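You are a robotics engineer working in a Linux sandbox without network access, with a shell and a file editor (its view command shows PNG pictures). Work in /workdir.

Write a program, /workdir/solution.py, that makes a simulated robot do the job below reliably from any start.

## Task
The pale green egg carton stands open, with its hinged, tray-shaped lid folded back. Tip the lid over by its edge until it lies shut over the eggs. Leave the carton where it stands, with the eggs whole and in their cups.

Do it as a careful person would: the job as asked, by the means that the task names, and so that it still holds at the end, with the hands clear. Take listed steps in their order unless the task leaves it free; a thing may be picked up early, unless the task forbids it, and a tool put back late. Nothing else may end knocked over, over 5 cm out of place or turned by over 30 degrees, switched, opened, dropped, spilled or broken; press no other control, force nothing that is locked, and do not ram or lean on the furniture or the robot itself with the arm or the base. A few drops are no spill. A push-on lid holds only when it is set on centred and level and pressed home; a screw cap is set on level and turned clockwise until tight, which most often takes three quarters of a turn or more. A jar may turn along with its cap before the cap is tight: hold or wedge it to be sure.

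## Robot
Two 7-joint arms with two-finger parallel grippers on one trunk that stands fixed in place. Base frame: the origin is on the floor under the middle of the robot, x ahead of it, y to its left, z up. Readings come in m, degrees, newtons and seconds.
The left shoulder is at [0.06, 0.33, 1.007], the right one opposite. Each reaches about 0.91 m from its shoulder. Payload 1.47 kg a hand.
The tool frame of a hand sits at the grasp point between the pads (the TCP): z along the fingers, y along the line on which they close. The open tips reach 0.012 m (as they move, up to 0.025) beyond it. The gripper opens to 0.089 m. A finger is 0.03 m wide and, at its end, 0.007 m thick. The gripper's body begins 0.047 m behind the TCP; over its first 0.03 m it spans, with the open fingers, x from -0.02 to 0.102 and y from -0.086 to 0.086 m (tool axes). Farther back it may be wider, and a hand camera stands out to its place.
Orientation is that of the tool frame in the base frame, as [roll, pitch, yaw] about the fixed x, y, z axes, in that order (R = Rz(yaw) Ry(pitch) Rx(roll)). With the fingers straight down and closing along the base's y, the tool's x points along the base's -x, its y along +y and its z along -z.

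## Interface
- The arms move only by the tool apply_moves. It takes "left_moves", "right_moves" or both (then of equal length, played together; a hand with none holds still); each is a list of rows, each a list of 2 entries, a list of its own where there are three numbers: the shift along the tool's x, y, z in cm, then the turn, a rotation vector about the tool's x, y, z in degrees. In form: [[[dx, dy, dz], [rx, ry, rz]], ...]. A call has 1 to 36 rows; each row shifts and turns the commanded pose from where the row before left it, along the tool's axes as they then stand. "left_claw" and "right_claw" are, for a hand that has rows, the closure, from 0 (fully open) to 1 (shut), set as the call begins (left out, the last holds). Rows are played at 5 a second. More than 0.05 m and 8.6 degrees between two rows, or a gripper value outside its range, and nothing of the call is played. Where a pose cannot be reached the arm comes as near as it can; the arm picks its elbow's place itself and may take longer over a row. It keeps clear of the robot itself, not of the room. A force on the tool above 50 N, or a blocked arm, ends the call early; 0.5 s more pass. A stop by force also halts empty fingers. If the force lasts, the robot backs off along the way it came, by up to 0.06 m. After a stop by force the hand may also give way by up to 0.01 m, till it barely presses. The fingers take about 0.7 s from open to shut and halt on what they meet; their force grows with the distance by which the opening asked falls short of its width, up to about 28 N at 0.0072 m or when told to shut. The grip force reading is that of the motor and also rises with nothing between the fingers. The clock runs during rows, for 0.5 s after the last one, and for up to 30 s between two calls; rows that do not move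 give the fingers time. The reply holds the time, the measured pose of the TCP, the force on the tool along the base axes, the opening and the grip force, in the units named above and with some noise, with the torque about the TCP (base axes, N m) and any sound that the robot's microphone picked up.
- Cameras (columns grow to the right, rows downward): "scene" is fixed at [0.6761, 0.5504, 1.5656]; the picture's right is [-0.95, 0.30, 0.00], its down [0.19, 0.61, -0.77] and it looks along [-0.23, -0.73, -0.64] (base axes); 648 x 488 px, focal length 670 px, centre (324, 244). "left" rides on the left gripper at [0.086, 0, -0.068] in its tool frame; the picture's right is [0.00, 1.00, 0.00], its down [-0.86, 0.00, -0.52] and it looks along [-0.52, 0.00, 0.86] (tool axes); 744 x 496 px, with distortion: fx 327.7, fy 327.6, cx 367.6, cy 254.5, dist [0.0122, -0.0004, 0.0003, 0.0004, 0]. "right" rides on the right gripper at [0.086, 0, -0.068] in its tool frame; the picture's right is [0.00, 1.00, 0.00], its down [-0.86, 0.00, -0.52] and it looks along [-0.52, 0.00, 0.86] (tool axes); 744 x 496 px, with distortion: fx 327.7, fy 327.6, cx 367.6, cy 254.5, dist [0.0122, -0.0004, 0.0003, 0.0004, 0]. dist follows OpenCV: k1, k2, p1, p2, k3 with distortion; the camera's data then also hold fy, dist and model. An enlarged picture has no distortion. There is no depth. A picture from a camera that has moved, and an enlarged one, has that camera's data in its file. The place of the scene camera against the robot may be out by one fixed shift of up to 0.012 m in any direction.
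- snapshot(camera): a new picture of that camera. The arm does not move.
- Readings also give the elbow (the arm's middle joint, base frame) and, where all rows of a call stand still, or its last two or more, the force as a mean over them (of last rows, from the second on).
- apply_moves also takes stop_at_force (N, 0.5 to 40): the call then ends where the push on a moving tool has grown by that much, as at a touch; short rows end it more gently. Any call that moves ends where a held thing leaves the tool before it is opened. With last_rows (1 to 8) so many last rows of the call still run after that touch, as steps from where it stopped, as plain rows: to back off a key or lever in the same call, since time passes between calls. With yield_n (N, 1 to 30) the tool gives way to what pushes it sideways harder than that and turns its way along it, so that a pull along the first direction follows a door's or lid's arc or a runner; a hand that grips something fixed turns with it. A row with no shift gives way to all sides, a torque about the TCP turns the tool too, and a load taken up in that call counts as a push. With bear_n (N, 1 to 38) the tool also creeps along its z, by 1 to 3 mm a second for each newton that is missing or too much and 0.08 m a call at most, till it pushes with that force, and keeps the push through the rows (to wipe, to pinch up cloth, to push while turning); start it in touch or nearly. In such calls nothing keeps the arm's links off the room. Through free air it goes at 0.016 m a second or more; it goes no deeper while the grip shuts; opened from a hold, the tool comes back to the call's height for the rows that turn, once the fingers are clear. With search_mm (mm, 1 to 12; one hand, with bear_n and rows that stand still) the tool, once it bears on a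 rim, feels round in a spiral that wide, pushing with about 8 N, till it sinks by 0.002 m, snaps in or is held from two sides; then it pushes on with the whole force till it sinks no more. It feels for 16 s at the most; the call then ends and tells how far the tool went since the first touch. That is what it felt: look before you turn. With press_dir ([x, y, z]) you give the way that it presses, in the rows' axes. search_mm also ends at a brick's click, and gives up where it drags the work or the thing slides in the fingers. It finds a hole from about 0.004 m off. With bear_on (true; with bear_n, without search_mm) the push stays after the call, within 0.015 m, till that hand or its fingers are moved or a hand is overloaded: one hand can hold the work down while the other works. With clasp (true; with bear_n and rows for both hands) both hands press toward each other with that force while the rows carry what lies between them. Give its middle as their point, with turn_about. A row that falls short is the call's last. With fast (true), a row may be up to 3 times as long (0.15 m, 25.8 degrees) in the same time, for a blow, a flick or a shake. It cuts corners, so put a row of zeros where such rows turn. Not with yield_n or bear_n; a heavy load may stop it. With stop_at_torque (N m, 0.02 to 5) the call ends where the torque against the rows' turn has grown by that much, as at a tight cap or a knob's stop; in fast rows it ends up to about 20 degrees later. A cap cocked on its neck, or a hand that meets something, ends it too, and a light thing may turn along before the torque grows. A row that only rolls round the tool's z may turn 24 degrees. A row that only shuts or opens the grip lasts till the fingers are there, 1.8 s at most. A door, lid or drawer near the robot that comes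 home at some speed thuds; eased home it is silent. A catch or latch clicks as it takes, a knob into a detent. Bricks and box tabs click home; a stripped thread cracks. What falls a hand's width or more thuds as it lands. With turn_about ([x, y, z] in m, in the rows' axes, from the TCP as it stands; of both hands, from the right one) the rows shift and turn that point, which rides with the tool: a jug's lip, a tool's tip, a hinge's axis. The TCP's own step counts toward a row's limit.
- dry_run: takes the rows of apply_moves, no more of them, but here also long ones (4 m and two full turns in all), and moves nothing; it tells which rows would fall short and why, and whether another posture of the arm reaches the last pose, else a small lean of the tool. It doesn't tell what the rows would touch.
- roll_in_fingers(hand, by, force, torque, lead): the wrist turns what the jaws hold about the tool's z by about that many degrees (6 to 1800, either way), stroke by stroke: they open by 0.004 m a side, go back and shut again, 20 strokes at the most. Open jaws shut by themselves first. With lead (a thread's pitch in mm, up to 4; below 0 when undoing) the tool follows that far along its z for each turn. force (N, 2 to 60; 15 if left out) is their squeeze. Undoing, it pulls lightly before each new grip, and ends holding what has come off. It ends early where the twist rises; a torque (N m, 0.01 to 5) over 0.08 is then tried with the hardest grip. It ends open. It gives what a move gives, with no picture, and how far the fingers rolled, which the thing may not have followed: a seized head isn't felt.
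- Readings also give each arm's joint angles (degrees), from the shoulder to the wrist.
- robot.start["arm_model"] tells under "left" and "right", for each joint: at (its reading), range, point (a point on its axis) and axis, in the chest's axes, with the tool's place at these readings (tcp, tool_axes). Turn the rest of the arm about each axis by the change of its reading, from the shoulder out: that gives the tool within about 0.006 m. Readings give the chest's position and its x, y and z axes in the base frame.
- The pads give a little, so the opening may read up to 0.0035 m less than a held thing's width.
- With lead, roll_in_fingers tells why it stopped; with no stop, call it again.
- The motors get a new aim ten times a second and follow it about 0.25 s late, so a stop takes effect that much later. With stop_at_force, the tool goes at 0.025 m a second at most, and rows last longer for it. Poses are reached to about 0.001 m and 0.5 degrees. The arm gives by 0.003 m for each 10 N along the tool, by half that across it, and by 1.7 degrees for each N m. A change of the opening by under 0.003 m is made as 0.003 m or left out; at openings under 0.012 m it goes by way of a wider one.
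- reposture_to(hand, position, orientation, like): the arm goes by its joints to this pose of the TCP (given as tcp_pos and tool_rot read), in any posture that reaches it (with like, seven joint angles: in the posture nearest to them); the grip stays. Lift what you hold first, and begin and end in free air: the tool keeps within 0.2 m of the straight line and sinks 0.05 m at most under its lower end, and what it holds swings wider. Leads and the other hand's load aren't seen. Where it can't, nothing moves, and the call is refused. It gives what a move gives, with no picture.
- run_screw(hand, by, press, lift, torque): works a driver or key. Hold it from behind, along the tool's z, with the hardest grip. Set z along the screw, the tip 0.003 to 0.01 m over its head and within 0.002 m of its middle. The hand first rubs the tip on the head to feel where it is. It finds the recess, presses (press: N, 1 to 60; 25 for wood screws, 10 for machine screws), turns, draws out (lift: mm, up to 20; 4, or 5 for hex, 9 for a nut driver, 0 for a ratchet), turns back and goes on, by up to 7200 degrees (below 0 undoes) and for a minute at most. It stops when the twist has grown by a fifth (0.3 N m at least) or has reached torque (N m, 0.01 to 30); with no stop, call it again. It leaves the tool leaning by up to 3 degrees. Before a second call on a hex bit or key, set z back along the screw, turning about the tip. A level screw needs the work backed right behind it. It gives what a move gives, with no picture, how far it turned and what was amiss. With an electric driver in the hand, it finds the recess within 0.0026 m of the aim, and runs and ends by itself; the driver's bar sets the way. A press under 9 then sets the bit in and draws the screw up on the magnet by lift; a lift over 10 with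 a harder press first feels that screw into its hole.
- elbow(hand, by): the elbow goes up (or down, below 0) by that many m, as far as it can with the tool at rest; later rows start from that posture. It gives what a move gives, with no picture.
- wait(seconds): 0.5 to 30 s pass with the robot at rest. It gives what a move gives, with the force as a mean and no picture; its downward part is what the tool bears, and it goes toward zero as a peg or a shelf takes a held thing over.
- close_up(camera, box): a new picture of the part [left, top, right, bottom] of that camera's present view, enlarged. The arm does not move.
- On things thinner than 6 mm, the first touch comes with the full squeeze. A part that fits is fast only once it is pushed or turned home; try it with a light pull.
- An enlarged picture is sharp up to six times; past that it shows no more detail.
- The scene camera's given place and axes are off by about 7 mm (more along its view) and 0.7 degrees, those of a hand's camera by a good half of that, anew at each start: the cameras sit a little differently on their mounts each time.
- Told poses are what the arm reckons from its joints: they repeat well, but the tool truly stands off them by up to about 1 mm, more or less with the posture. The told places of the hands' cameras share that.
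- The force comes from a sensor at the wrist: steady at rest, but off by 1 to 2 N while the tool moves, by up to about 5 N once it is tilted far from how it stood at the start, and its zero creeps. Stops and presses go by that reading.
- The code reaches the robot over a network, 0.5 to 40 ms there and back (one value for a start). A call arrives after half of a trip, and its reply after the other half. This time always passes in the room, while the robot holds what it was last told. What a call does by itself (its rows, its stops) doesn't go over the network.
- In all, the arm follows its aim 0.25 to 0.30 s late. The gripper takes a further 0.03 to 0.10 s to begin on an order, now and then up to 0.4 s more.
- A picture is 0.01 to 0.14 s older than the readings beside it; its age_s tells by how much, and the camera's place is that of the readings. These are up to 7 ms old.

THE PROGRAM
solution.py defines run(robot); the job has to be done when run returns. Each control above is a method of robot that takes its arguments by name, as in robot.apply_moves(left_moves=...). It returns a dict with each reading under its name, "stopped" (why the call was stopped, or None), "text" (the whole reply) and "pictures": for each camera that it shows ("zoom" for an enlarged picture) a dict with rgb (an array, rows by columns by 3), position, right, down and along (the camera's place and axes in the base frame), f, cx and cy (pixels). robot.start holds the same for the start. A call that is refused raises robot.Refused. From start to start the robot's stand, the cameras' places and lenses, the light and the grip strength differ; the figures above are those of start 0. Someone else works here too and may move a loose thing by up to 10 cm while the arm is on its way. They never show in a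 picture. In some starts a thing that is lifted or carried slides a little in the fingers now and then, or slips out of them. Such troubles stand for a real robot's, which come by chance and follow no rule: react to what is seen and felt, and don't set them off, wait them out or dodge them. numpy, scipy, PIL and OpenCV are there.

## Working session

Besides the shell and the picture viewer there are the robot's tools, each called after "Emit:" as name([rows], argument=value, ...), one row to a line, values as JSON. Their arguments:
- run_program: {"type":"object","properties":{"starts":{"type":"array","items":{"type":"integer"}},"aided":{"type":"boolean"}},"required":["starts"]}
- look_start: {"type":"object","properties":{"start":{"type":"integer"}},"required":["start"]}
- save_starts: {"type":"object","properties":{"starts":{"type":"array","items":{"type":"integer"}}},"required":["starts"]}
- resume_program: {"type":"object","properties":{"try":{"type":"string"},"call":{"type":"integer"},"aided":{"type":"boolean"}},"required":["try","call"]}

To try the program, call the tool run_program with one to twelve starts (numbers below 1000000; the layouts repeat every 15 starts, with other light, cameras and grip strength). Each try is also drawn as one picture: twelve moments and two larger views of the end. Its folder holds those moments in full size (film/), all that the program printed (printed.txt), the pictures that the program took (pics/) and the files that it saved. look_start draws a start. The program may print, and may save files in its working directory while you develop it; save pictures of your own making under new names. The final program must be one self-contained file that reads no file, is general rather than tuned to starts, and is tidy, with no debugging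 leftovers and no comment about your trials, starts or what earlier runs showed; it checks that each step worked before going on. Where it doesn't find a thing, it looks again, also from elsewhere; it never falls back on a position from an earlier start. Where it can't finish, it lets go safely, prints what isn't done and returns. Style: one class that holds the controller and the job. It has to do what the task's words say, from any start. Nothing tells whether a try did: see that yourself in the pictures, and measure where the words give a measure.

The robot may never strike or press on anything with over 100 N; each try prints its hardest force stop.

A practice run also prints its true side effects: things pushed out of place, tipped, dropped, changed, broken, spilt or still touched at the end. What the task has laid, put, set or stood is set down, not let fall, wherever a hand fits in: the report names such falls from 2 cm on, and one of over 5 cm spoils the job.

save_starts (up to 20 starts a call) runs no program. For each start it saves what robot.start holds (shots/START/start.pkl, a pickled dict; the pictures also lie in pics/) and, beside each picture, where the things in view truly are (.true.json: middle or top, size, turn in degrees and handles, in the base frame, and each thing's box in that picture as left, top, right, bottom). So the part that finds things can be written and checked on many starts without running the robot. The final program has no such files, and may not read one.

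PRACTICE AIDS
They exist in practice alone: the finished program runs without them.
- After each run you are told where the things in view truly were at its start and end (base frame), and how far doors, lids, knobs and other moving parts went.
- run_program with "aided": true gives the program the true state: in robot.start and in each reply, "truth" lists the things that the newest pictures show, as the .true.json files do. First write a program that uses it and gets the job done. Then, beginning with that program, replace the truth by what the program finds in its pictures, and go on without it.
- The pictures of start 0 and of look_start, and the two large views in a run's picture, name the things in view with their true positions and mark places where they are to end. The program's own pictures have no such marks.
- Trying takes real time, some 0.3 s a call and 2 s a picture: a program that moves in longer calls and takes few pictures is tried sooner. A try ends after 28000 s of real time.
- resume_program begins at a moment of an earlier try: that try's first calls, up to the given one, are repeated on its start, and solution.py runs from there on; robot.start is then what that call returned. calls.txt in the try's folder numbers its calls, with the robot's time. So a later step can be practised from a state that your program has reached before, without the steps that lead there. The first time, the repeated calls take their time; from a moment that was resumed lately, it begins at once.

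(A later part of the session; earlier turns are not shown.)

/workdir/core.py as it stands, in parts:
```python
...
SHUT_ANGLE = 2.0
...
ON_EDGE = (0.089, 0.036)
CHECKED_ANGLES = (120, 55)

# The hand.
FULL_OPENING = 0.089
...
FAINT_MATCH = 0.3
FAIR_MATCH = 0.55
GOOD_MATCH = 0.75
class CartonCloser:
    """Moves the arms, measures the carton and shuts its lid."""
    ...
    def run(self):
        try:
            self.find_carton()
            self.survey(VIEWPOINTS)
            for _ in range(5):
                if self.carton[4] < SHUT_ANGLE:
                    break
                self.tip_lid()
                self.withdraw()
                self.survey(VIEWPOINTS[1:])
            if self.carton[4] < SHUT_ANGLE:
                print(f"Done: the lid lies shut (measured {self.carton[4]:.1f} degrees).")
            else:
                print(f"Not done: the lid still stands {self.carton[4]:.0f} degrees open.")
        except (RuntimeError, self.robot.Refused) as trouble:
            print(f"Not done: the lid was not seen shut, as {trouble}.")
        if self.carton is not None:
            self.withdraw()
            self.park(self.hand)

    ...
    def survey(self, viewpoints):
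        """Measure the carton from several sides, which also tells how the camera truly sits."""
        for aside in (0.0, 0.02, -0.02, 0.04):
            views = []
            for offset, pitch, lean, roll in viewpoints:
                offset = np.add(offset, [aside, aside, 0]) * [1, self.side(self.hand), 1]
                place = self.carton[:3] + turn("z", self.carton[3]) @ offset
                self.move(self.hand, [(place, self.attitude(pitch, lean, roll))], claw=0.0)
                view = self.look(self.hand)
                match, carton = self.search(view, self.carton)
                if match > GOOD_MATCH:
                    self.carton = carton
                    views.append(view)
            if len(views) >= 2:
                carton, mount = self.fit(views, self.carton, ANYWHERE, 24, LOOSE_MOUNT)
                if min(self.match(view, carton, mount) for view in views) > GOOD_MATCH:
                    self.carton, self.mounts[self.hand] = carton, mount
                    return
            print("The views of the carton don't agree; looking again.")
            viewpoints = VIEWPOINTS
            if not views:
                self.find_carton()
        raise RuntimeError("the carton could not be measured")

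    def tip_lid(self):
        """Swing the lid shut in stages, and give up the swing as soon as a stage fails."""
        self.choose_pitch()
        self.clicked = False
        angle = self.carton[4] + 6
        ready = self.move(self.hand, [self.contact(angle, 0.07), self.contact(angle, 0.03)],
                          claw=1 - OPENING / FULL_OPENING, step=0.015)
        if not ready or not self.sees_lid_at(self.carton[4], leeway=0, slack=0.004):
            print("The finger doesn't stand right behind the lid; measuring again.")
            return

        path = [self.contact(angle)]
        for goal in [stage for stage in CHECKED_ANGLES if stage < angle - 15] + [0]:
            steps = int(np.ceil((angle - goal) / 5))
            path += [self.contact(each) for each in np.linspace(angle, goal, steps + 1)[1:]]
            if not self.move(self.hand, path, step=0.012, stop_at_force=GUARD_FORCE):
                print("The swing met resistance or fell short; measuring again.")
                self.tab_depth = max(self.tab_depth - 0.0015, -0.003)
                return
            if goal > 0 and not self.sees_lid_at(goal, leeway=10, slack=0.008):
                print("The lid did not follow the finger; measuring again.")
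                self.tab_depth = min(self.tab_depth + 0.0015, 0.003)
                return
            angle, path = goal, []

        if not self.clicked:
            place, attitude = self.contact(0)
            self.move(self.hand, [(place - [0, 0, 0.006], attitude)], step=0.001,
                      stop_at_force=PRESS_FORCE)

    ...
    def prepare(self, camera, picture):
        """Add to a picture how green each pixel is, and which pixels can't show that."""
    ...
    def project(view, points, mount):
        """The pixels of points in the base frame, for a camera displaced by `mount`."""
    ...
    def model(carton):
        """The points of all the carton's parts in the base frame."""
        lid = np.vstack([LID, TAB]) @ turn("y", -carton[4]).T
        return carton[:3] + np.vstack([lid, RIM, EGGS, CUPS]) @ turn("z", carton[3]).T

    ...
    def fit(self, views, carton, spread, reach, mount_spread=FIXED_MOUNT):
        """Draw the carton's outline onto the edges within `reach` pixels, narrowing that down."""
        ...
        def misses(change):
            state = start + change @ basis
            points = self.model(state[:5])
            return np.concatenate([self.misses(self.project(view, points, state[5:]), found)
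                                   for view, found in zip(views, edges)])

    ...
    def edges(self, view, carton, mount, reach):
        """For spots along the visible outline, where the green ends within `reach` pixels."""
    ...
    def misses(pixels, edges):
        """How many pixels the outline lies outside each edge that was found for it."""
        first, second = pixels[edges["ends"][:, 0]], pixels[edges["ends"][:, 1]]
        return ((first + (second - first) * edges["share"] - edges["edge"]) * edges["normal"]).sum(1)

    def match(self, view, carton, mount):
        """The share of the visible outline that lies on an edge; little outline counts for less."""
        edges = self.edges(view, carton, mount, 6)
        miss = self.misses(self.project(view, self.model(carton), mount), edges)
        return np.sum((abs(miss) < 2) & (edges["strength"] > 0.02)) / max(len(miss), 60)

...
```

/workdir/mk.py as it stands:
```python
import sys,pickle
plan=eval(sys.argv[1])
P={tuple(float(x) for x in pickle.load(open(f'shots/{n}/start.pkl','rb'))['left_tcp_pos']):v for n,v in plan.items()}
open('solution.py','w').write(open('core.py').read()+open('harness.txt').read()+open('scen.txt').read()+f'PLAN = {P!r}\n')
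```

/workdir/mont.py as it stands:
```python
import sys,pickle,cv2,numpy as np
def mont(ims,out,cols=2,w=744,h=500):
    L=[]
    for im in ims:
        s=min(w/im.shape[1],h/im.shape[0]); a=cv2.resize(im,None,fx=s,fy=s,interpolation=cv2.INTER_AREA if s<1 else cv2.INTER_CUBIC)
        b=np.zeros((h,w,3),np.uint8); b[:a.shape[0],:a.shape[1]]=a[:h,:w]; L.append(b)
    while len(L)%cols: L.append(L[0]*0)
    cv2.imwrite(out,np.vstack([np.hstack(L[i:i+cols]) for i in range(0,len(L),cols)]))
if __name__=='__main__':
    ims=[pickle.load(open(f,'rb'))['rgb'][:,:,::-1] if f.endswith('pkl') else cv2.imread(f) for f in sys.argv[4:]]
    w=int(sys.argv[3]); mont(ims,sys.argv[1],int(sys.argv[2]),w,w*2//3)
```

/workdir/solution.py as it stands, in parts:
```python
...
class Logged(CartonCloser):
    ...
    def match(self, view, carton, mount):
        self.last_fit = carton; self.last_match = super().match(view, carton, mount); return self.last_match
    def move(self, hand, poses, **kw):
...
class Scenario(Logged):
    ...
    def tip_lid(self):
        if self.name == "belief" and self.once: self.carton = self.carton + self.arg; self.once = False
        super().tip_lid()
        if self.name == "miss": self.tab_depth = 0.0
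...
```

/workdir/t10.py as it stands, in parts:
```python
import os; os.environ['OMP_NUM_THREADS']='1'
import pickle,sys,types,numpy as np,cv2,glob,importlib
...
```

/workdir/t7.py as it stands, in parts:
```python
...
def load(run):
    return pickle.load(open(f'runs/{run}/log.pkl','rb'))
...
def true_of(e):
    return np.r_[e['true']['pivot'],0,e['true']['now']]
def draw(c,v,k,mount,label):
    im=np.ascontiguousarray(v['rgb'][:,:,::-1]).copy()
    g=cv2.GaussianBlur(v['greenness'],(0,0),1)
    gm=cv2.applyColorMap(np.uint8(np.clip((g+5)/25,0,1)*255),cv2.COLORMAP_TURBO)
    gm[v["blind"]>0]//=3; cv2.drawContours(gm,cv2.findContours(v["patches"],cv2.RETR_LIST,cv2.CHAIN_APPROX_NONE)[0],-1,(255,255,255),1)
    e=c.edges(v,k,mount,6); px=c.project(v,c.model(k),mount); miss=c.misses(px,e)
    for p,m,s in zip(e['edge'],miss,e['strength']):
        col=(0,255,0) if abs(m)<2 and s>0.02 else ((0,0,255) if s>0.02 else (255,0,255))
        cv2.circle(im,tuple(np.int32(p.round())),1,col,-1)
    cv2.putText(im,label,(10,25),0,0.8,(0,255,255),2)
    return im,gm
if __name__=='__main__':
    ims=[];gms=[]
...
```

```bash
cd /workdir && cat > t11.py <<'EOF'
from t7 import *
np.set_printoptions(precision=2,suppress=True,linewidth=220)
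L=load(sys.argv[1]); c=S.CartonCloser(types.SimpleNamespace(start=L[0]['reading']))
def V(e): c.reading=e['reading']; return c.prepare(e['camera'],e['pic'])
sc=np.array([1e3,1e3,1e3,1,1])
for i,e in enumerate(L):
    if e['camera']!='left': continue
    v=V(e); k,_=c.fit([v],true_of(e),S.ANYWHERE,24)
    print(i,e['true']['pivot'],e['true']['axis'],e['true']['now'],'age',e['pic'].get('age_s'),'single',(k-true_of(e))*sc,round(c.match(v,k,np.zeros(6)),2), 'f',e['pic']['f'])
for idx in ([4,5,6],[3,4,5,6],[7,8,9],[3,4,5,6,7,8,9]):
    vs=[V(L[i]) for i in idx]
    for k0 in (true_of(L[4]),c.fit([vs[-1]],true_of(L[4]),S.ANYWHERE,24)[0]):
        k,m=c.fit(vs,k0,S.ANYWHERE,24,S.LOOSE_MOUNT)
        print(idx,(k-true_of(L[4]))*sc,m*[1e3,1e3,1e3,1,1,1],[round(c.match(v,k,m),2) for v in vs])
EOF
python3 t11.py 015_start111
```

```text
1 [0.617, 0.05, 0.945] [0.0, -1.0, 0.0] 150.0 age 0.026 single [ 1.96  1.61 -4.46 -0.68 -0.07] 0.93 f 327.7
3 [0.617, 0.05, 0.945] [0.0, -1.0, 0.0] 150.0 age 0.037 single [ 2.95  0.13 -4.62 -0.6   0.25] 1.0 f 327.7
4 [0.617, 0.05, 0.945] [0.0, -1.0, 0.0] 150.0 age 0.02 single [ 2.03  0.44 -6.26 -0.51 -0.02] 1.0 f 327.7
5 [0.617, 0.05, 0.945] [0.0, -1.0, 0.0] 150.0 age 0.047 single [-3.61 -2.72 -7.32 -0.4   0.18] 1.0 f 327.7
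6 [0.617, 0.05, 0.945] [0.0, -1.0, 0.0] 150.0 age 0.017 single [ 1.46 -1.31 -5.19 -0.65  0.17] 1.0 f 327.7
7 [0.617, 0.05, 0.945] [0.0, -1.0, 0.0] 150.0 age 0.038 single [ 2.22  0.59 -6.52 -0.57 -0.16] 1.0 f 327.7
8 [0.617, 0.05, 0.945] [0.0, -1.0, 0.0] 150.0 age 0.032 single [-3.5  -2.7  -7.31 -0.32  0.27] 1.0 f 327.7
9 [0.617, 0.05, 0.945] [0.0, -1.0, 0.0] 150.0 age 0.015 single [ 1.29 -0.83 -5.56 -0.6   0.37] 1.0 f 327.7
10 [0.617, 0.05, 0.945] [0.0, -1.0, 0.0] 150.0 age 0.022 single [ 1.46 -2.02 -6.47 -0.76 -0.07] 0.99 f 327.7
11 [0.618, 0.05, 0.945] [0.0, -1.0, 0.0] 119.6 age 0.037 single [ 1.53 -1.27 -6.04 -0.77  0.26] 0.62 f 327.7
12 [0.62, 0.049, 0.945] [0.01, -1.0, 0.0] 55.6 age 0.023 single [ 1.32  0.23 -6.26 -0.36  0.34] 0.98 f 327.7
13 [0.62, 0.049, 0.945] [0.01, -1.0, 0.0] -0.0 age 0.029 single [-3.4  -2.19 -6.56  0.05  0.58] 0.99 f 327.7
14 [0.62, 0.049, 0.945] [0.01, -1.0, 0.0] -0.0 age 0.029 single [ 0.9   0.33 -6.13 -0.08  0.22] 0.85 f 327.7
[4, 5, 6] [-0.97 -2.08 -2.51 -0.37 -0.72] [-2.43  1.83 -4.5   0.3  -0.01 -0.16] [np.float64(1.0), np.float64(1.0), np.float64(0.74)]
[4, 5, 6] [-0.97 -2.08 -2.51 -0.37 -0.72] [-2.43  1.83 -4.5   0.3  -0.01 -0.16] [np.float64(1.0), np.float64(1.0), np.float64(0.74)]
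[3, 4, 5, 6] [-1.01 -2.12 -2.31 -0.34 -0.45] [-2.89  1.66 -4.75  0.28  0.09 -0.15] [np.float64(1.0), np.float64(1.0), np.float64(1.0), np.float64(0.57)]
[3, 4, 5, 6] [-0.99 -2.13 -2.37 -0.34 -0.48] [-2.91  1.66 -4.71  0.28  0.09 -0.15] [np.float64(1.0), np.float64(1.0), np.float64(1.0), np.float64(0.61)]
[7, 8, 9] [-0.4  -2.09 -2.28 -0.38 -0.51] [-2.14  2.32 -4.32  0.4  -0.12 -0.21] [np.float64(1.0), np.float64(1.0), np.float64(0.89)]
[7, 8, 9] [-0.4  -2.09 -2.28 -0.38 -0.51] [-2.14  2.32 -4.32  0.4  -0.12 -0.21] [np.float64(1.0), np.float64(1.0), np.float64(0.89)]
[3, 4, 5, 6, 7, 8, 9] [-0.76 -2.06 -2.24 -0.27 -0.54] [-2.78  2.15 -4.68  0.36  0.06 -0.22] [np.float64(1.0), np.float64(1.0), np.float64(1.0), np.float64(0.78), np.float64(1.0), np.float64(1.0), np.float64(0.83)]
[3, 4, 5, 6, 7, 8, 9] [-0.76 -2.06 -2.24 -0.27 -0.54] [-2.78  2.15 -4.68  0.36  0.06 -0.22] [np.float64(1.0), np.float64(1.0), np.float64(1.0), np.float64(0.78), np.float64(1.0), np.float64(1.0), np.float64(0.83)]
```

```bash
cd /workdir && cat > t12.py <<'EOF'
import os; os.environ['OMP_NUM_THREADS']='1'
from t7 import *
import glob
from scipy.optimize import least_squares
from multiprocessing import Pool
np.set_printoptions(precision=1,suppress=True,linewidth=220)
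sc=np.array([1e3,1e3,1e3,1,1])
def solve(c,vs,k0,edges,sm,sr,sf,spt,spr,fixk=False,spp=0):
    n=len(vs)
    def un(p): return k0+p[:5]*[1e-3,1e-3,1e-3,1,1]*(0 if fixk else 1), p[5:11]*np.r_[sm,[sr]*3], p[11]*sf, p[14:].reshape(n,6)*np.r_[[spt]*3,[spr]*3], p[12:14]*spp
    def res(p,prior=True):
        k,m,f,pv,pp=un(p); P=c.model(k); r=[]
        for v,e,d in zip(vs,edges,pv):
            w=dict(v,f=v['f']*(1+f),fy=v['fy']*(1+f),cx=v['cx']+pp[0],cy=v['cy']+pp[1]); mi=c.misses(c.project(w,P,m+d),e)
            r.append(mi*np.sqrt(e['strength']*e['w']))
        r=np.concatenate(r)
        return np.r_[r,2*p[5:],1e-3*p[:5]] if prior else r
    s=least_squares(res,np.zeros(14+6*n),method='lm'); k,m,f,pv,pp=un(s.x)
    return k,m,f,np.sqrt(np.mean(res(s.x,False)**2)),pv
CFG={'base':([.004,.004,.006],.4,0,0,0),'f1%':([.004,.004,.006],.4,.01,0,0),'rot1':([.004,.004,.006],1,0,0,0),'pp':([.004,.004,.006],.4,0,0,0,False,3),'pv':([.004,.004,.006],.4,0,.001,.1),'pv2':([.004,.004,.006],.4,0,.002,.3),'pvr':([.004,.004,.006],.4,0,.0,.3)}
def f(run):
    L=load(run); cam=L[4]['camera']; c=S.CartonCloser(types.SimpleNamespace(start=L[0]['reading']))
    def V(e): c.reading=e['reading']; return c.prepare(e['camera'],e['pic'])
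    vs=[V(e) for e in L[4:7]]; T=true_of(L[4]); edges=[]; z=np.zeros(6)
    for v in vs:
        k,_=c.fit([v],T,S.ANYWHERE,24); e=c.edges(v,k,z,3); e['w']=1/(1+(c.misses(c.project(v,c.model(k),z),e)/.75)**2); edges.append(e)
    return run,L[4]['pic']['f'],{n:(lambda r:((r[0]-T)*sc,r[2],r[3]))(solve(c,vs,T,edges,*a)) for n,a in CFG.items()}
if __name__=='__main__':
    with Pool(2) as p: R=p.map(f,[r[5:] for g in sys.argv[1:] for r in sorted(glob.glob('runs/'+g))])
    for run,ff,d in R: print(f'{run:13s}',ff,d['base'][0][:3],' rms',' '.join(f'{n}:{v[2]:.2f}' for n,v in d.items()),f"df {d['f1%'][1]*100:.2f}%")
    for n in CFG:
        E=np.array([d[n][0] for _,_,d in R]); print(n,'mean',E.mean(0).round(2).tolist(),'std',E.std(0).round(2).tolist(),'max',abs(E).max(0))
EOF
python3 t12.py '01[345]_*'
```

```text
013_start0    327.7 [-0.3 -0.1 -0.4]  rms base:0.26 f1%:0.26 rot1:0.25 pp:0.26 pv:0.24 pv2:0.24 pvr:0.24 df -0.04%
013_start102  327.7 [-0.4  0.2 -0.4]  rms base:0.29 f1%:0.29 rot1:0.29 pp:0.29 pv:0.27 pv2:0.26 pvr:0.26 df -0.15%
014_start103  327.7 [-0.5 -0.2 -0.4]  rms base:0.32 f1%:0.32 rot1:0.31 pp:0.32 pv:0.28 pv2:0.27 pvr:0.27 df -0.30%
014_start11   327.7 [-0.  -0.2 -0.9]  rms base:0.25 f1%:0.25 rot1:0.25 pp:0.25 pv:0.24 pv2:0.24 pvr:0.24 df 0.05%
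014_start110  327.7 [-0.2 -0.3 -0.5]  rms base:0.24 f1%:0.23 rot1:0.24 pp:0.24 pv:0.23 pv2:0.22 pvr:0.23 df -0.26%
014_start114  327.7 [-0.2 -0.2 -0.3]  rms base:0.24 f1%:0.23 rot1:0.23 pp:0.24 pv:0.21 pv2:0.21 pvr:0.22 df -0.28%
014_start117  327.7 [ 0.3  0.3 -0. ]  rms base:0.27 f1%:0.27 rot1:0.26 pp:0.26 pv:0.25 pv2:0.25 pvr:0.25 df 0.09%
014_start118  327.7 [-0.3  0.5 -0.7]  rms base:0.32 f1%:0.31 rot1:0.32 pp:0.32 pv:0.30 pv2:0.30 pvr:0.31 df -0.27%
014_start14   327.7 [-0.8  0.9  0.2]  rms base:0.44 f1%:0.44 rot1:0.44 pp:0.41 pv:0.35 pv2:0.32 pvr:0.33 df 0.17%
014_start8    327.7 [ 1.1 -1.   0.1]  rms base:0.30 f1%:0.30 rot1:0.30 pp:0.30 pv:0.28 pv2:0.28 pvr:0.28 df 0.38%
015_start101  327.7 [ 1.  -1.  -0.3]  rms base:0.39 f1%:0.39 rot1:0.38 pp:0.39 pv:0.34 pv2:0.31 pvr:0.33 df -0.42%
015_start104  327.7 [-0.4 -1.  -0.7]  rms base:0.27 f1%:0.27 rot1:0.27 pp:0.28 pv:0.27 pv2:0.27 pvr:0.27 df 0.05%
015_start105  327.7 [ 0.  -1.2  0.8]  rms base:0.30 f1%:0.29 rot1:0.30 pp:0.30 pv:0.22 pv2:0.21 pvr:0.22 df 0.47%
015_start106  327.7 [-0.5 -1.3 -0.1]  rms base:0.35 f1%:0.35 rot1:0.35 pp:0.35 pv:0.24 pv2:0.24 pvr:0.24 df 0.10%
015_start107  327.7 [-0.8 -0.7  0.4]  rms base:0.26 f1%:0.26 rot1:0.26 pp:0.26 pv:0.25 pv2:0.25 pvr:0.25 df 0.21%
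015_start108  327.7 [-0.3  0.5  0.1]  rms base:0.32 f1%:0.32 rot1:0.32 pp:0.32 pv:0.29 pv2:0.29 pvr:0.29 df 0.03%
015_start109  327.7 [-0.5 -0.8 -0.2]  rms base:0.27 f1%:0.27 rot1:0.27 pp:0.27 pv:0.27 pv2:0.26 pvr:0.26 df 0.07%
015_start111  327.7 [-0.8 -2.2 -2.5]  rms base:0.66 f1%:0.66 rot1:0.66 pp:0.62 pv:0.22 pv2:0.21 pvr:0.23 df 0.12%
015_start112  327.7 [-0.7 -0.8 -0.2]  rms base:0.27 f1%:0.26 rot1:0.26 pp:0.26 pv:0.23 pv2:0.23 pvr:0.24 df -0.20%
base mean [-0.22, -0.45, -0.31, -0.12, -0.02] std [0.52, 0.74, 0.64, 0.24, 0.24] max [1.1 2.2 2.5 0.7 0.7]
f1% mean [-0.22, -0.45, -0.31, -0.11, -0.01] std [0.52, 0.74, 0.62, 0.22, 0.23] max [1.1 2.2 2.5 0.7 0.8]
rot1 mean [-0.21, -0.46, -0.3, -0.13, -0.01] std [0.52, 0.75, 0.64, 0.26, 0.23] max [1.1 2.3 2.4 0.8 0.7]
pp mean [-0.21, -0.47, -0.28, -0.13, -0.0] std [0.51, 0.75, 0.62, 0.25, 0.22] max [1.1 2.3 2.3 0.8 0.6]
pv mean [-0.18, -0.42, -0.22, -0.07, 0.05] std [0.46, 0.71, 0.59, 0.21, 0.17] max [1.  2.1 1.6 0.5 0.3]
pv2 mean [-0.13, -0.47, -0.14, -0.07, 0.04] std [0.5, 0.68, 1.18, 0.21, 0.18] max [1.  2.1 2.4 0.5 0.3]
pvr mean [-0.21, -0.33, -0.06, -0.04, 0.03] std [0.46, 0.77, 0.79, 0.2, 0.18] max [1.3 2.5 2.4 0.4 0.5]
```

```bash
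cd /workdir && python3 - <<'EOF'
s=open('core.py').read()
def rep(a,b):
    global s
    assert s.count(a)==1,(s.count(a),a); s=s.replace(a,b)
rep("min(self.match(view, carton, mount) for view in views) > GOOD_MATCH","all(self.match(view, carton, mount, within=4) > GOOD_MATCH for view in views)")
rep('''    def match(self, view, carton, mount):
        """The share of the visible outline that lies on an edge; little outline counts for less."""
        edges = self.edges(view, carton, mount, 6)
''','''    def match(self, view, carton, mount, within=2):
        """The share of the visible outline that lies on an edge; little outline counts for less."""
        edges = self.edges(view, carton, mount, within + 4)
''')
rep("(abs(miss) < 2)","(abs(miss) < within)")
rep("FAIR_MATCH = 0.55","FAIR_MATCH = 0.5")
rep('''            for _ in range(5):
                if self.carton[4] < SHUT_ANGLE:
                    break
                self.tip_lid()
''','''            for attempt in range(ATTEMPTS):
                if self.carton[4] < SHUT_ANGLE:
                    break
                self.tip_lid(slack=0.004 + 0.001 * attempt)
''')
rep('''    def tip_lid(self):
        """Swing the lid shut in stages, and give up the swing as soon as a stage fails."""
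''','''    def tip_lid(self, slack):
        """Swing the lid shut in stages; stop where it lags or the carton is over `slack` off."""
''')
rep("leeway=0, slack=0.004)","leeway=0, slack=slack)")
rep("leeway=10, slack=0.008)","leeway=10, slack=2 * slack)")
rep("CHECKED_ANGLES = (120, 55)\n","CHECKED_ANGLES = (120, 55)\nATTEMPTS = 6\n")
open('core.py','w').write(s)
h=open('harness.txt').read()
h=h.replace("def match(self, view, carton, mount):","def match(self, view, carton, mount, **kw):").replace("super().match(view, carton, mount);","super().match(view, carton, mount, **kw);")
open('harness.txt','w').write(h)
h=open('scen.txt').read()
h=h.replace("def tip_lid(self):","def tip_lid(self, slack):").replace("super().tip_lid()","super().tip_lid(slack)")
open('scen.txt','w').write(h)
EOF
python3 mk.py "{105:('drag',(0,0.10,0.0)),113:('drag',(0,-0.0,-0.11)),115:('drag',(-0.051,0.05,0.0)),116:('drag',(0,0.0,0.07)),100:('belief',[-0.08,0,0,0,0])}" && python3 -c "import solution"
```

```text
(no output)
```

Emit:
run_program(starts=[105,113,115,116,100], aided=true)

```text
start 105: the program ran to its end; ended at 73 s after 38 calls; force stops 0; side effects: egg was pushed out of place; egg was pushed out of place; egg was pushed out of place; egg carton was pushed out of place; egg was pushed out of place; picture: runs/016_start105/film.png
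truly, at the start (base frame, m): egg carton lid middle [0.559, 0.05, 0.951], turned to 150.0 degrees (shut 0.0, open 150.0); egg middle [0.645, 0.1, 0.944], turned -120.0 degrees; egg middle [0.695, -0.001, 0.944], turned 90.0 degrees; egg carton middle [0.67, 0.05, 0.927], turned 90.0 degrees; egg middle [0.695, 0.1, 0.944], turned -170.0 degrees; egg middle [0.695, 0.05, 0.944], turned 140.0 degrees
truly, at the end (base frame, m): egg carton lid middle [0.737, 0.077, 0.969], turned to -0.0 degrees (shut 0.0, open 150.0)
truly, parts that move: egg carton lid turns from 0 (shut) to 150 (open) degrees: 150 at the start, -0 to 150 on the way, -0 at the end; top drawer slides from 0 (shut) to 630 (open) mm: 0 at the start, 0 to 0 on the way, 0 at the end; toaster browning dial turns from 0 (shut) to 250 (open) degrees: 100 at the start, 100 to 100 on the way, 100 at the end; toaster cancel button slides from 0 (shut) to 2 (open) mm: -0 at the start, -0 to -0 on the way, -0 at the end; toaster lever slides from 0 (shut) to 76 (open) mm: -0 at the start, -0 to -0 on the way, -0 at the end; second drawer slides from 0 (shut) to 630 (open) mm: 0 at the start, 0 to 0 on the way, 0 at the end
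SCENARIO drag (0, 0.1, 0.0)
 move short left None [-9.3  1.4 -1.1]
 move short left None [  -2.     0.7 -131.3]
dragged to [0.709, 0.03, 0.945] [0.55, -0.83, 0.0] 150.0
s1.00 l0.00 r0.41 l0.97 l0.99 l1.00 l1.00 survey [-0.1, -0.7, 0.8] yaw 11.7 lid 150.2 (true 150.0) mount [ 2.5 -1.5 -2.8 -0.   0.4  0.3]
 [150 True m1.00 d0.5 lid 150.2/150.0] [120 True m1.00 d0.4 lid 121.4/121.4] [55 True m0.98 d0.7 lid 56.0/56.0]l1.00 l0.84 survey [0.4, -0.0, 0.6] yaw 11.9 lid 0.7 (true -0.0) mount [ 2.2 -1.3 -2.   0.   0.4  0.2]
Done: the lid lies shut (measured 0.7 degrees).
clicked True pitch 25 t 72.7

start 113: the program ran to its end; ended at 73 s after 37 calls; force stops 0; side effects: egg carton was pushed out of place; egg was pushed out of place; egg was pushed out of place; egg was pushed out of place; egg was pushed out of place; picture: runs/016_start113/film.png
truly, at the start (base frame, m): egg carton lid middle [0.509, 0.0, 0.951], turned to 150.0 degrees (shut 0.0, open 150.0); egg middle [0.645, -0.051, 0.944], turned 90.0 degrees; egg middle [0.595, 0.05, 0.944], turned -120.0 degrees; egg carton middle [0.62, 0.0, 0.927], turned 90.0 degrees; egg middle [0.645, 0.0, 0.944], turned 140.0 degrees; egg middle [0.645, 0.05, 0.944], turned -170.0 degrees
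truly, at the end (base frame, m): egg carton lid middle [0.618, -0.093, 0.969], turned to -0.0 degrees (shut 0.0, open 150.0); egg middle [0.58, -0.052, 0.946], turned -101.0 degrees
truly, parts that move: egg carton lid turns from 0 (shut) to 150 (open) degrees: 150 at the start, -0 to 150 on the way, -0 at the end; top drawer slides from 0 (shut) to 630 (open) mm: 0 at the start, 0 to 0 on the way, 0 at the end; toaster browning dial turns from 0 (shut) to 250 (open) degrees: 100 at the start, 100 to 100 on the way, 100 at the end; toaster cancel button slides from 0 (shut) to 2 (open) mm: -0 at the start, -0 to -0 on the way, -0 at the end; toaster lever slides from 0 (shut) to 76 (open) mm: -0 at the start, -0 to -0 on the way, -0 at the end; second drawer slides from 0 (shut) to 630 (open) mm: 0 at the start, 0 to 0 on the way, 0 at the end
SCENARIO drag (0, -0.0, -0.11)
 move short left None [  0.1   0.4 -60.8]
dragged to [0.567, -0.109, 0.945] [0.29, -0.96, 0.0] 150.0
s0.96 l0.87 r0.98 r0.98 r0.99 r0.98 r1.00 survey [0.6, 0.4, 0.1] yaw 17.0 lid 149.7 (true 150.0) mount [-2.4 -2.1  1.3  0.3  0.2  0. ]
 [150 True m0.81 d0.4 lid 149.7/150.0] [120 True m0.98 d0.4 lid 120.8/120.6] [55 True m0.89 d0.8 lid 54.8/55.5]r0.98 r0.78 survey [0.2, -0.0, -0.1] yaw 16.9 lid 0.3 (true -0.0) mount [-2.4 -2.2  1.5  0.3  0.1 -0. ]
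Done: the lid lies shut (measured 0.3 degrees).
clicked True pitch 15 t 72.8

start 115: the program ran to its end; ended at 69 s after 37 calls; force stops 0; side effects: none; picture: runs/016_start115/film.png
truly, at the start (base frame, m): egg carton lid middle [0.509, 0.05, 0.951], turned to 150.0 degrees (shut 0.0, open 150.0); egg middle [0.595, 0.101, 0.944], turned -120.0 degrees; egg middle [0.645, 0.101, 0.944], turned -170.0 degrees; egg middle [0.645, -0.001, 0.944], turned 90.0 degrees; egg carton middle [0.62, 0.05, 0.927], turned 90.0 degrees; egg middle [0.645, 0.05, 0.944], turned 140.0 degrees
truly, at the end (base frame, m): egg carton lid middle [0.643, 0.053, 0.969], turned to -0.0 degrees (shut 0.0, open 150.0)
truly, parts that move: egg carton lid turns from 0 (shut) to 150 (open) degrees: 150 at the start, -0 to 150 on the way, -0 at the end; top drawer slides from 0 (shut) to 630 (open) mm: 0 at the start, 0 to 0 on the way, 0 at the end; toaster browning dial turns from 0 (shut) to 250 (open) degrees: 100 at the start, 100 to 100 on the way, 100 at the end; toaster cancel button slides from 0 (shut) to 2 (open) mm: -0 at the start, -0 to -0 on the way, -0 at the end; second drawer slides from 0 (shut) to 630 (open) mm: 0 at the start, 0 to 0 on the way, 0 at the end; toaster lever slides from 0 (shut) to 76 (open) mm: -0 at the start, -0 to -0 on the way, -0 at the end
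SCENARIO drag (-0.051, 0.05, 0.0)
 move short left None [-0.7 -0.1 -5.4]
dragged to [0.594, 0.033, 0.945] [0.37, -0.93, 0.0] 150.0
s1.00 l0.88 r0.93 l0.96 l0.99 l0.99 l1.00 survey [-1.1, 0.3, -0.0] yaw 21.6 lid 150.0 (true 150.0) mount [-2.1 -4.8 -4.7 -0.1  0.   0.5]
 [150 True m1.00 d0.4 lid 150.0/150.0] [120 True m0.96 d0.2 lid 120.7/120.9] [55 True m0.93 d0.2 lid 55.7/56.4]l0.99 l0.86 survey [-0.2, 0.5, -0.9] yaw 22.0 lid 0.8 (true -0.0) mount [-2.5 -4.6 -4.  -0.1  0.   0.3]
Done: the lid lies shut (measured 0.8 degrees).
clicked True pitch 15 t 69.4

start 116: the program ran to its end; ended at 71 s after 37 calls; force stops 0; side effects: egg was pushed out of place; egg was pushed out of place; picture: runs/016_start116/film.png
truly, at the start (base frame, m): egg carton lid middle [0.509, 0.0, 0.951], turned to 150.0 degrees (shut 0.0, open 150.0); egg middle [0.595, 0.05, 0.944], turned -120.0 degrees; egg middle [0.645, 0.05, 0.944], turned -170.0 degrees; egg carton middle [0.62, 0.0, 0.927], turned 90.0 degrees; egg middle [0.645, -0.051, 0.944], turned 90.0 degrees; egg middle [0.645, 0.0, 0.944], turned 140.0 degrees
truly, at the end (base frame, m): egg carton lid middle [0.616, 0.05, 0.969], turned to -0.0 degrees (shut 0.0, open 150.0)
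truly, parts that move: egg carton lid turns from 0 (shut) to 150 (open) degrees: 150 at the start, -0 to 150 on the way, -0 at the end; top drawer slides from 0 (shut) to 630 (open) mm: 0 at the start, 0 to 0 on the way, 0 at the end; toaster browning dial turns from 0 (shut) to 250 (open) degrees: 100 at the start, 100 to 100 on the way, 100 at the end; toaster cancel button slides from 0 (shut) to 2 (open) mm: -0 at the start, -0 to -0 on the way, -0 at the end; toaster lever slides from 0 (shut) to 76 (open) mm: -0 at the start, -0 to -0 on the way, -0 at the end; second drawer slides from 0 (shut) to 630 (open) mm: 0 at the start, 0 to 0 on the way, 0 at the end; range oven dial turns from 0 (shut) to 260 (open) degrees: 0 at the start, 0 to 0 on the way, 0 at the end
SCENARIO drag (0, 0.0, 0.07)
dragged to [0.569, 0.074, 0.945] [-0.45, -0.89, 0.0] 150.0
s0.99 l0.97 r0.99 l0.96 l0.98 l0.94 l0.95 survey [0.3, 0.3, 0.6] yaw -26.4 lid 151.2 (true 150.0) mount [-3.7 -3.3  3.3  0.1  0.3  0. ]
 [151 True m0.81 d1.8 lid 151.2/150.0] [120 True m0.94 d0.8 lid 120.4/120.3] [55 True m0.59 d0.4 lid 56.2/55.6]l0.86 l0.87 survey [-0.9, -0.0, -1.2] yaw -26.5 lid 0.5 (true -0.0) mount [-3.2 -3.9  5.7 -0.   0.4  0.2]
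Done: the lid lies shut (measured 0.5 degrees).
clicked True pitch 15 t 70.7

start 100: the program ran to its end; ended at 61 s after 36 calls; force stops 0; side effects: none; picture: runs/016_start100/film.png
truly, at the start (base frame, m): egg carton lid middle [0.509, 0.05, 0.951], turned to 150.0 degrees (shut 0.0, open 150.0); egg middle [0.595, 0.1, 0.944], turned -120.0 degrees; egg middle [0.645, -0.001, 0.944], turned 90.0 degrees; egg middle [0.645, 0.1, 0.944], turned -170.0 degrees; egg carton middle [0.62, 0.05, 0.927], turned 90.0 degrees; egg middle [0.645, 0.05, 0.944], turned 140.0 degrees
truly, at the end (base frame, m): egg carton lid middle [0.621, 0.05, 0.969], turned to -0.0 degrees (shut 0.0, open 150.0)
truly, parts that move: egg carton lid turns from 0 (shut) to 150 (open) degrees: 150 at the start, -0 to 150 on the way, -0 at the end; top drawer slides from 0 (shut) to 630 (open) mm: 0 at the start, 0 to 0 on the way, 0 at the end; toaster browning dial turns from 0 (shut) to 250 (open) degrees: 100 at the start, 100 to 100 on the way, 100 at the end; toaster cancel button slides from 0 (shut) to 2 (open) mm: -0 at the start, -0 to -0 on the way, -0 at the end; toaster lever slides from 0 (shut) to 76 (open) mm: -0 at the start, -0 to -0 on the way, -0 at the end; second drawer slides from 0 (shut) to 630 (open) mm: 0 at the start, 0 to 0 on the way, 0 at the end
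SCENARIO belief [-0.08, 0, 0, 0, 0]
s1.00 l1.00 r1.00 l0.99 l0.98 l1.00 l1.00 survey [-0.1, 0.5, -0.8] yaw -0.0 lid 149.7 (true 150.0) mount [ 1.5  2.  -2.8 -0.1 -0.1 -0.2]
 [150 False m0.17 d7.8 lid 149.7/150.0]The finger doesn't stand right behind the lid; measuring again.
l1.00 l0.99 survey [0.7, 0.2, -0.8] yaw 0.1 lid 149.9 (true 150.0) mount [ 1.7  1.8 -2.6 -0.  -0.2 -0.2]
 [150 True m0.99 d0.1 lid 149.9/150.0] [120 True m0.99 d0.7 lid 117.5/117.6] [55 True m0.94 d1.2 lid 55.7/55.6]l0.92 l0.79 survey [-1.6, -0.3, -2.9] yaw -0.3 lid 0.1 (true -0.0) mount [ 3.4  0.4 -0.9 -0.1 -0.1  0. ]
Done: the lid lies shut (measured 0.1 degrees).
clicked True pitch 15 t 61.3
```

View /workdir/runs/016_start113/film.png

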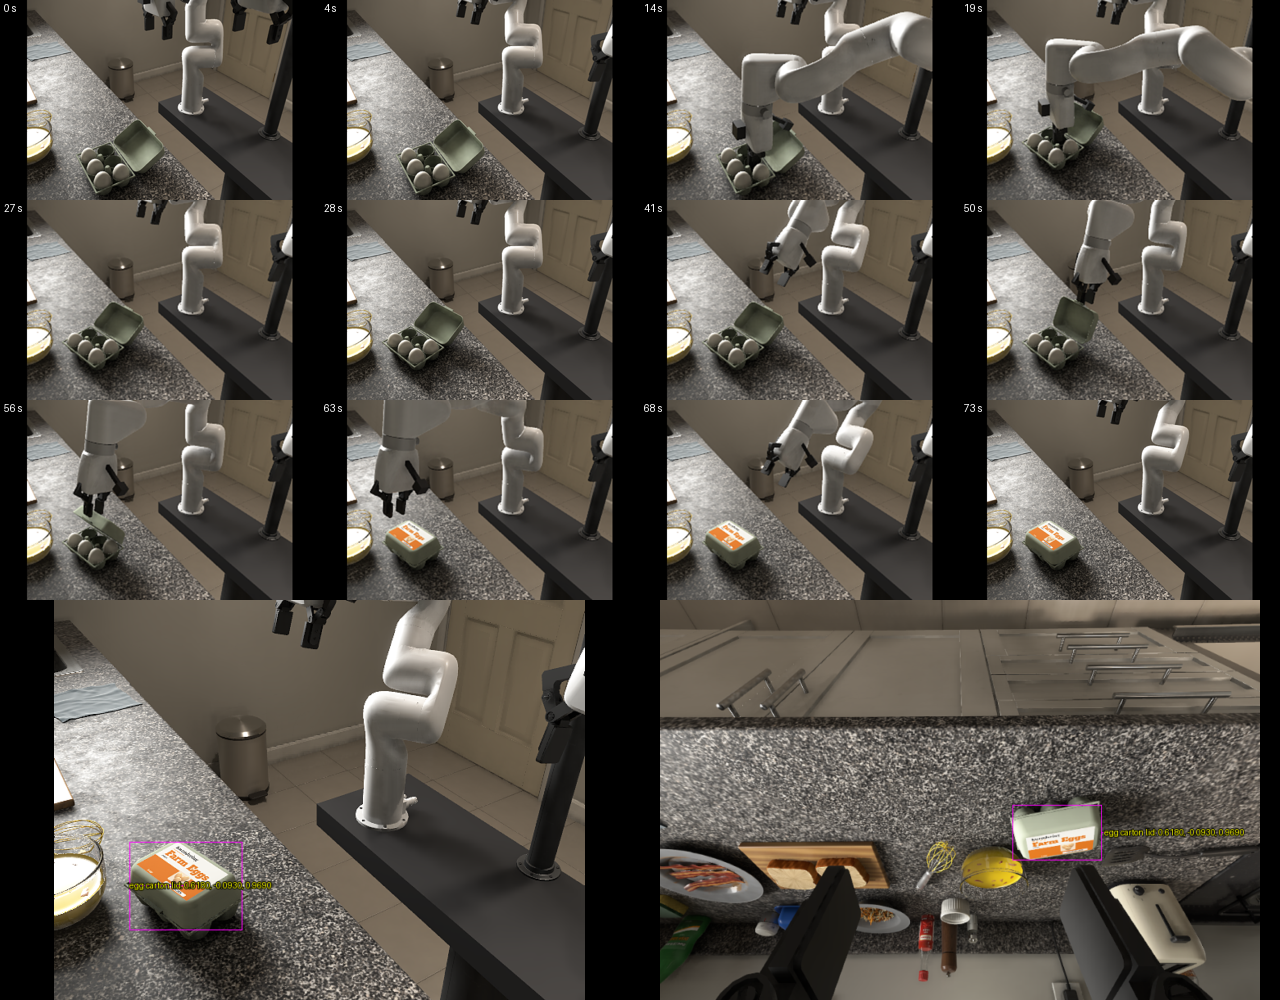

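```bash
cd /workdir && sed -n 1,275p core.py; awk 'length>105{print FILENAME": "FNR": "length}' core.py; python3 -m pyflakes core.py 2>&1 | head
```

```text
"""Tip the lid of an open egg carton shut by its edge.

The carton is found by fitting its outline to the green parts of the pictures. One finger then
hooks the tab on the lid's free edge and raises the lid along its arc; past upright the other
finger takes over on the lid's outer edge and follows it down.

A carton is the vector (x, y, z, yaw, lid angle): the middle of its hinge in the base frame and
two angles in degrees. Its own axes are: from the hinge across the tray, along the hinge, and up.
"""
import cv2
import numpy as np
from scipy.spatial.transform import Rotation


def turn(axis, degrees):
    return Rotation.from_euler(axis, degrees, degrees=True).as_matrix()


def ring(inset, radius, height):
    """Points round the carton's rounded outline, drawn in by `inset`, in the carton's axes."""
    arc = np.radians(np.linspace(0, 90, 6))
    quarter = np.c_[np.cos(arc), np.sin(arc)] * radius + np.array([0.053, 0.078]) - inset - radius
    points = np.vstack([quarter * [a, b] for a in (1, -1) for b in (1, -1)]) + [0.053, 0]
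    return np.c_[points, np.full(len(points), height)]


def box(xs, ys, zs):
    return np.array([[x, y, z] for x in xs for y in ys for z in zs])


# The carton's convex parts, in metres. The lid and its tab turn about the hinge.
LID = np.vstack([ring(0.0015, 0.018, 0), ring(0.0072, 0.019, 0.0292), ring(0.0118, 0.014, 0.0342)])
TAB = box((0.100, 0.1096), (-0.0184, 0.0184), (0.001, 0.007))
RIM = box((0, 0.106), (-0.078, 0.078), (-0.0037, -0.001))
EGGS = np.vstack([ring(0.004, 0.020, 0.004), ring(0.018, 0.010, 0.028)])
CUPS = np.vstack([ring(0.002, 0.024, -0.004), ring(0.010, 0.016, -0.035)])
PARTS = np.split(np.arange(sum(map(len, (LID, TAB, RIM, EGGS, CUPS)))),
                 np.cumsum([len(part) for part in (LID, TAB, RIM, EGGS)]))
OUTLINED = 3  # the first three parts give edges; the eggs and cups only hide them
SHUT_ANGLE = 2.0
GUESSED_ANGLES = (150, 0, 60, 100)

# Where the fingers bear on the lid: distance from the hinge and height over the lid's rim.
ON_TAB = (0.1035, 0.0075)
ON_EDGE = (0.089, 0.036)
CHECKED_ANGLES = (120, 55)
ATTEMPTS = 6

# The hand.
FULL_OPENING = 0.089
OPENING = 0.029
FINGER_END = 0.007
FINGER_REACH = 0.0247
FINGERS_DOWN = np.diag([-1.0, 1.0, -1.0])
STEEPEST_PITCHES = (15, 25, 35, 45)
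FLATTEST_PITCH = 45
GUARD_FORCE = 10.0
PRESS_FORCE = 4.0

# Places of the left hand, mirrored for the right. A lookout is an x and y in the base frame;
# a viewpoint is the TCP from the hinge, with the hand's pitch, lean and roll.
LOOKOUTS = ((0.32, 0.28), (0.45, 0.15), (0.50, 0.35), (0.32, 0.45))
VIEWPOINTS = (((-0.05, 0.0, 0.16), 10, 0, 0),
              ((-0.02, 0.10, 0.16), 0, 35, 90),
              ((-0.13, 0.0, 0.15), 45, 0, 90))

# How far a fit may be expected to move the carton, and a camera on its mount (m and degrees).
ANYWHERE = (0.05, 0.05, 0.05, 20, 10)
LOOSE_MOUNT = (0.004, 0.004, 0.006, 0.4, 0.4, 0.4)
FIXED_MOUNT = (0,) * 6

# Shares of the outline that have to lie on edges: worth a closer look, still in place, found.
FAINT_MATCH = 0.3
FAIR_MATCH = 0.5
GOOD_MATCH = 0.75


class CartonCloser:
    """Moves the arms, measures the carton and shuts its lid."""

    def __init__(self, robot):
        self.robot = robot
        self.reading = robot.start
        self.mounts = {camera: np.zeros(6) for camera in ("scene", "left", "right")}
        self.hand = None
        self.carton = None
        self.steepest = STEEPEST_PITCHES[0]
        self.tab_depth = 0.0
        self.clicked = False

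    # ---- the job ----

    def run(self):
        try:
            self.find_carton()
            self.survey(VIEWPOINTS)
            for attempt in range(ATTEMPTS):
                if self.carton[4] < SHUT_ANGLE:
                    break
                self.tip_lid(slack=0.004 + 0.001 * attempt)
                self.withdraw()
                self.survey(VIEWPOINTS[1:])
            if self.carton[4] < SHUT_ANGLE:
                print(f"Done: the lid lies shut (measured {self.carton[4]:.1f} degrees).")
            else:
                print(f"Not done: the lid still stands {self.carton[4]:.0f} degrees open.")
        except (RuntimeError, self.robot.Refused) as trouble:
            print(f"Not done: the lid was not seen shut, as {trouble}.")
        if self.carton is not None:
            self.withdraw()
            self.park(self.hand)

    def find_carton(self):
        """Search all cameras' pictures and check each find; failing that, look from elsewhere."""
        for lookout in LOOKOUTS:
            for hand in ("left", "right"):
                self.hover(hand, lookout[0], self.side(hand) * lookout[1])
            finds = [self.search(self.look(camera)) for camera in ("scene", "left", "right")]
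            for match, carton in sorted(finds, key=lambda find: -find[0]):
                if match > FAINT_MATCH and self.confirm(carton):
                    return
        raise RuntimeError("the carton is not in sight")

    def confirm(self, supposed):
        """Look down on a supposed carton with the nearer hand, while the other waits aside."""
        self.hand, idle = ("left", "right") if supposed[1] > -0.03 else ("right", "left")
        self.park(idle)
        self.hover(self.hand, np.clip(supposed[0] - 0.15, 0.3, 0.55), np.clip(supposed[1], -0.45, 0.45))
        match, carton = self.search(self.look(self.hand), supposed)
        if match > GOOD_MATCH:
            self.carton = carton
        return match > GOOD_MATCH

    def survey(self, viewpoints):
        """Measure the carton from several sides, which also tells how the camera truly sits."""
        for aside in (0.0, 0.02, -0.02, 0.04):
            views = []
            for offset, pitch, lean, roll in viewpoints:
                offset = np.add(offset, [aside, aside, 0]) * [1, self.side(self.hand), 1]
                place = self.carton[:3] + turn("z", self.carton[3]) @ offset
                self.move(self.hand, [(place, self.attitude(pitch, lean, roll))], claw=0.0)
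                view = self.look(self.hand)
                match, carton = self.search(view, self.carton)
                if match > GOOD_MATCH:
                    self.carton = carton
                    views.append(view)
            if len(views) >= 2:
                carton, mount = self.fit(views, self.carton, ANYWHERE, 24, LOOSE_MOUNT)
                if all(self.match(view, carton, mount, within=4) > GOOD_MATCH for view in views):
                    self.carton, self.mounts[self.hand] = carton, mount
                    return
            print("The views of the carton don't agree; looking again.")
            viewpoints = VIEWPOINTS
            if not views:
                self.find_carton()
        raise RuntimeError("the carton could not be measured")

    def tip_lid(self, slack):
        """Swing the lid shut in stages; stop where it lags or the carton is over `slack` off."""
        self.choose_pitch()
        self.clicked = False
        angle = self.carton[4] + 6
        ready = self.move(self.hand, [self.contact(angle, 0.07), self.contact(angle, 0.03)],
                          claw=1 - OPENING / FULL_OPENING, step=0.015)
        if not ready or not self.sees_lid_at(self.carton[4], leeway=0, slack=slack):
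            print("The finger doesn't stand right behind the lid; measuring again.")
            return

        path = [self.contact(angle)]
        for goal in [stage for stage in CHECKED_ANGLES if stage < angle - 15] + [0]:
            steps = int(np.ceil((angle - goal) / 5))
            path += [self.contact(each) for each in np.linspace(angle, goal, steps + 1)[1:]]
            if not self.move(self.hand, path, step=0.012, stop_at_force=GUARD_FORCE):
                print("The swing met resistance or fell short; measuring again.")
                self.tab_depth = max(self.tab_depth - 0.0015, -0.003)
                return
            if goal > 0 and not self.sees_lid_at(goal, leeway=10, slack=2 * slack):
                print("The lid did not follow the finger; measuring again.")
                self.tab_depth = min(self.tab_depth + 0.0015, 0.003)
                return
            angle, path = goal, []

        if not self.clicked:
            place, attitude = self.contact(0)
            self.move(self.hand, [(place - [0, 0, 0.006], attitude)], step=0.001,
                      stop_at_force=PRESS_FORCE)

    def choose_pitch(self):
        """Take the most upright hand with which the whole swing is in reach."""
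        for self.steepest in STEEPEST_PITCHES:
            swing = [self.contact(angle) for angle in np.linspace(self.carton[4], 0, 6)]
            rows = self.rows(self.hand, swing, step=1.0, twist=180)
            if "fall short" not in self.robot.dry_run(**{self.hand + "_moves": rows})["text"]:
                return
        raise RuntimeError("the lid is out of reach")

    def contact(self, angle, clearance=0.0):
        """The tool pose that bears on the lid at this angle, or stands radially clear of it."""
        pitch = np.clip(angle - 100, self.steepest, FLATTEST_PITCH)
        if angle >= pitch + 65:
            radius, height = ON_TAB[0] - self.tab_depth, ON_TAB[1]
            fingertip = OPENING / 2 + FINGER_END
        else:
            radius, height = ON_EDGE
            height += FINGER_END * np.sin(np.radians(max(0, pitch - angle)))
            fingertip = -OPENING / 2
        on_lid = turn("y", -angle) @ [radius + clearance, 0, height]
        from_tcp = turn("y", -pitch) @ [fingertip, 0, -FINGER_REACH]
        place = self.carton[:3] + turn("z", self.carton[3]) @ (on_lid - from_tcp)
        return place, self.attitude(pitch, 0, 90)

    def attitude(self, pitch, lean, roll):
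        """Fingers down, rolled, pitched toward the tray and leant along the hinge."""
        side = self.side(self.hand)
        return (turn("z", self.carton[3]) @ turn("x", -side * lean) @ turn("y", -pitch)
                @ turn("z", side * roll) @ FINGERS_DOWN)

    def withdraw(self):
        """Draw the fingers straight back from the lid, then rise above its whole sweep."""
        place, attitude = self.pose(self.hand)
        safe_height = self.carton[2] + 0.15
        if place[2] < safe_height - 0.01:
            back = place - 0.04 * attitude[:, 2]
            above = np.r_[back[:2], max(back[2], safe_height)]
            self.move(self.hand, [(back, attitude), (above, attitude)], step=0.015)

    def park(self, hand):
        self.hover(hand, LOOKOUTS[0][0], self.side(hand) * LOOKOUTS[0][1])

    def hover(self, hand, x, y):
        """Bring a hand, open, to a place high above the counter, its camera looking ahead."""
        place = np.array([x, y, self.reading["chest position"][2] + 0.22])
        self.move(hand, [(place, turn("y", -15) @ FINGERS_DOWN)], claw=0.0)

    # ---- motion ----

    @staticmethod
    def side(hand):
        return 1 if hand == "left" else -1

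    def pose(self, hand):
        return np.array(self.reading[hand + "_tcp_pos"]), turn("xyz", self.reading[hand + "_tool_rot"])

    def rows(self, hand, poses, step, twist=7):
        """Rows that lead straight from the hand's present pose through the given ones."""
        place, attitude = self.pose(hand)
        rows = []
        for next_place, next_attitude in poses:
            shift = next_place - place
            swing = Rotation.from_matrix(attitude.T @ next_attitude).as_rotvec(degrees=True)
            count = int(np.ceil(max(np.linalg.norm(shift) / step, np.linalg.norm(swing) / twist, 1)))
            for _ in range(count):
                rows.append([(attitude.T @ shift * 100 / count).tolist(), (swing / count).tolist()])
                attitude = attitude @ Rotation.from_rotvec(swing / count, degrees=True).as_matrix()
            place = next_place
        return rows

    def move(self, hand, poses, claw=None, step=0.03, **options):
        """Lead a hand through the poses and let it settle; tell whether it reached the last."""
        rows = self.rows(hand, poses, step) + [[[0, 0, 0], [0, 0, 0]]] * 2
        if claw is not None:
            options[hand + "_claw"] = claw
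        for first in range(0, len(rows), 36):
            self.reading = self.robot.apply_moves(**{hand + "_moves": rows[first:first + 36]}, **options)
            self.clicked |= "click" in self.reading["text"]
            if self.reading["stopped"]:
                return False
        return np.linalg.norm(self.pose(hand)[0] - poses[-1][0]) < 0.005

    # ---- vision ----

    def look(self, camera):
        return self.prepare(camera, self.robot.snapshot(camera=camera)["pictures"][camera])

    def prepare(self, camera, picture):
core.py: 309: 106
core.py: 448: 106
python3.13: No module named pyflakes
```

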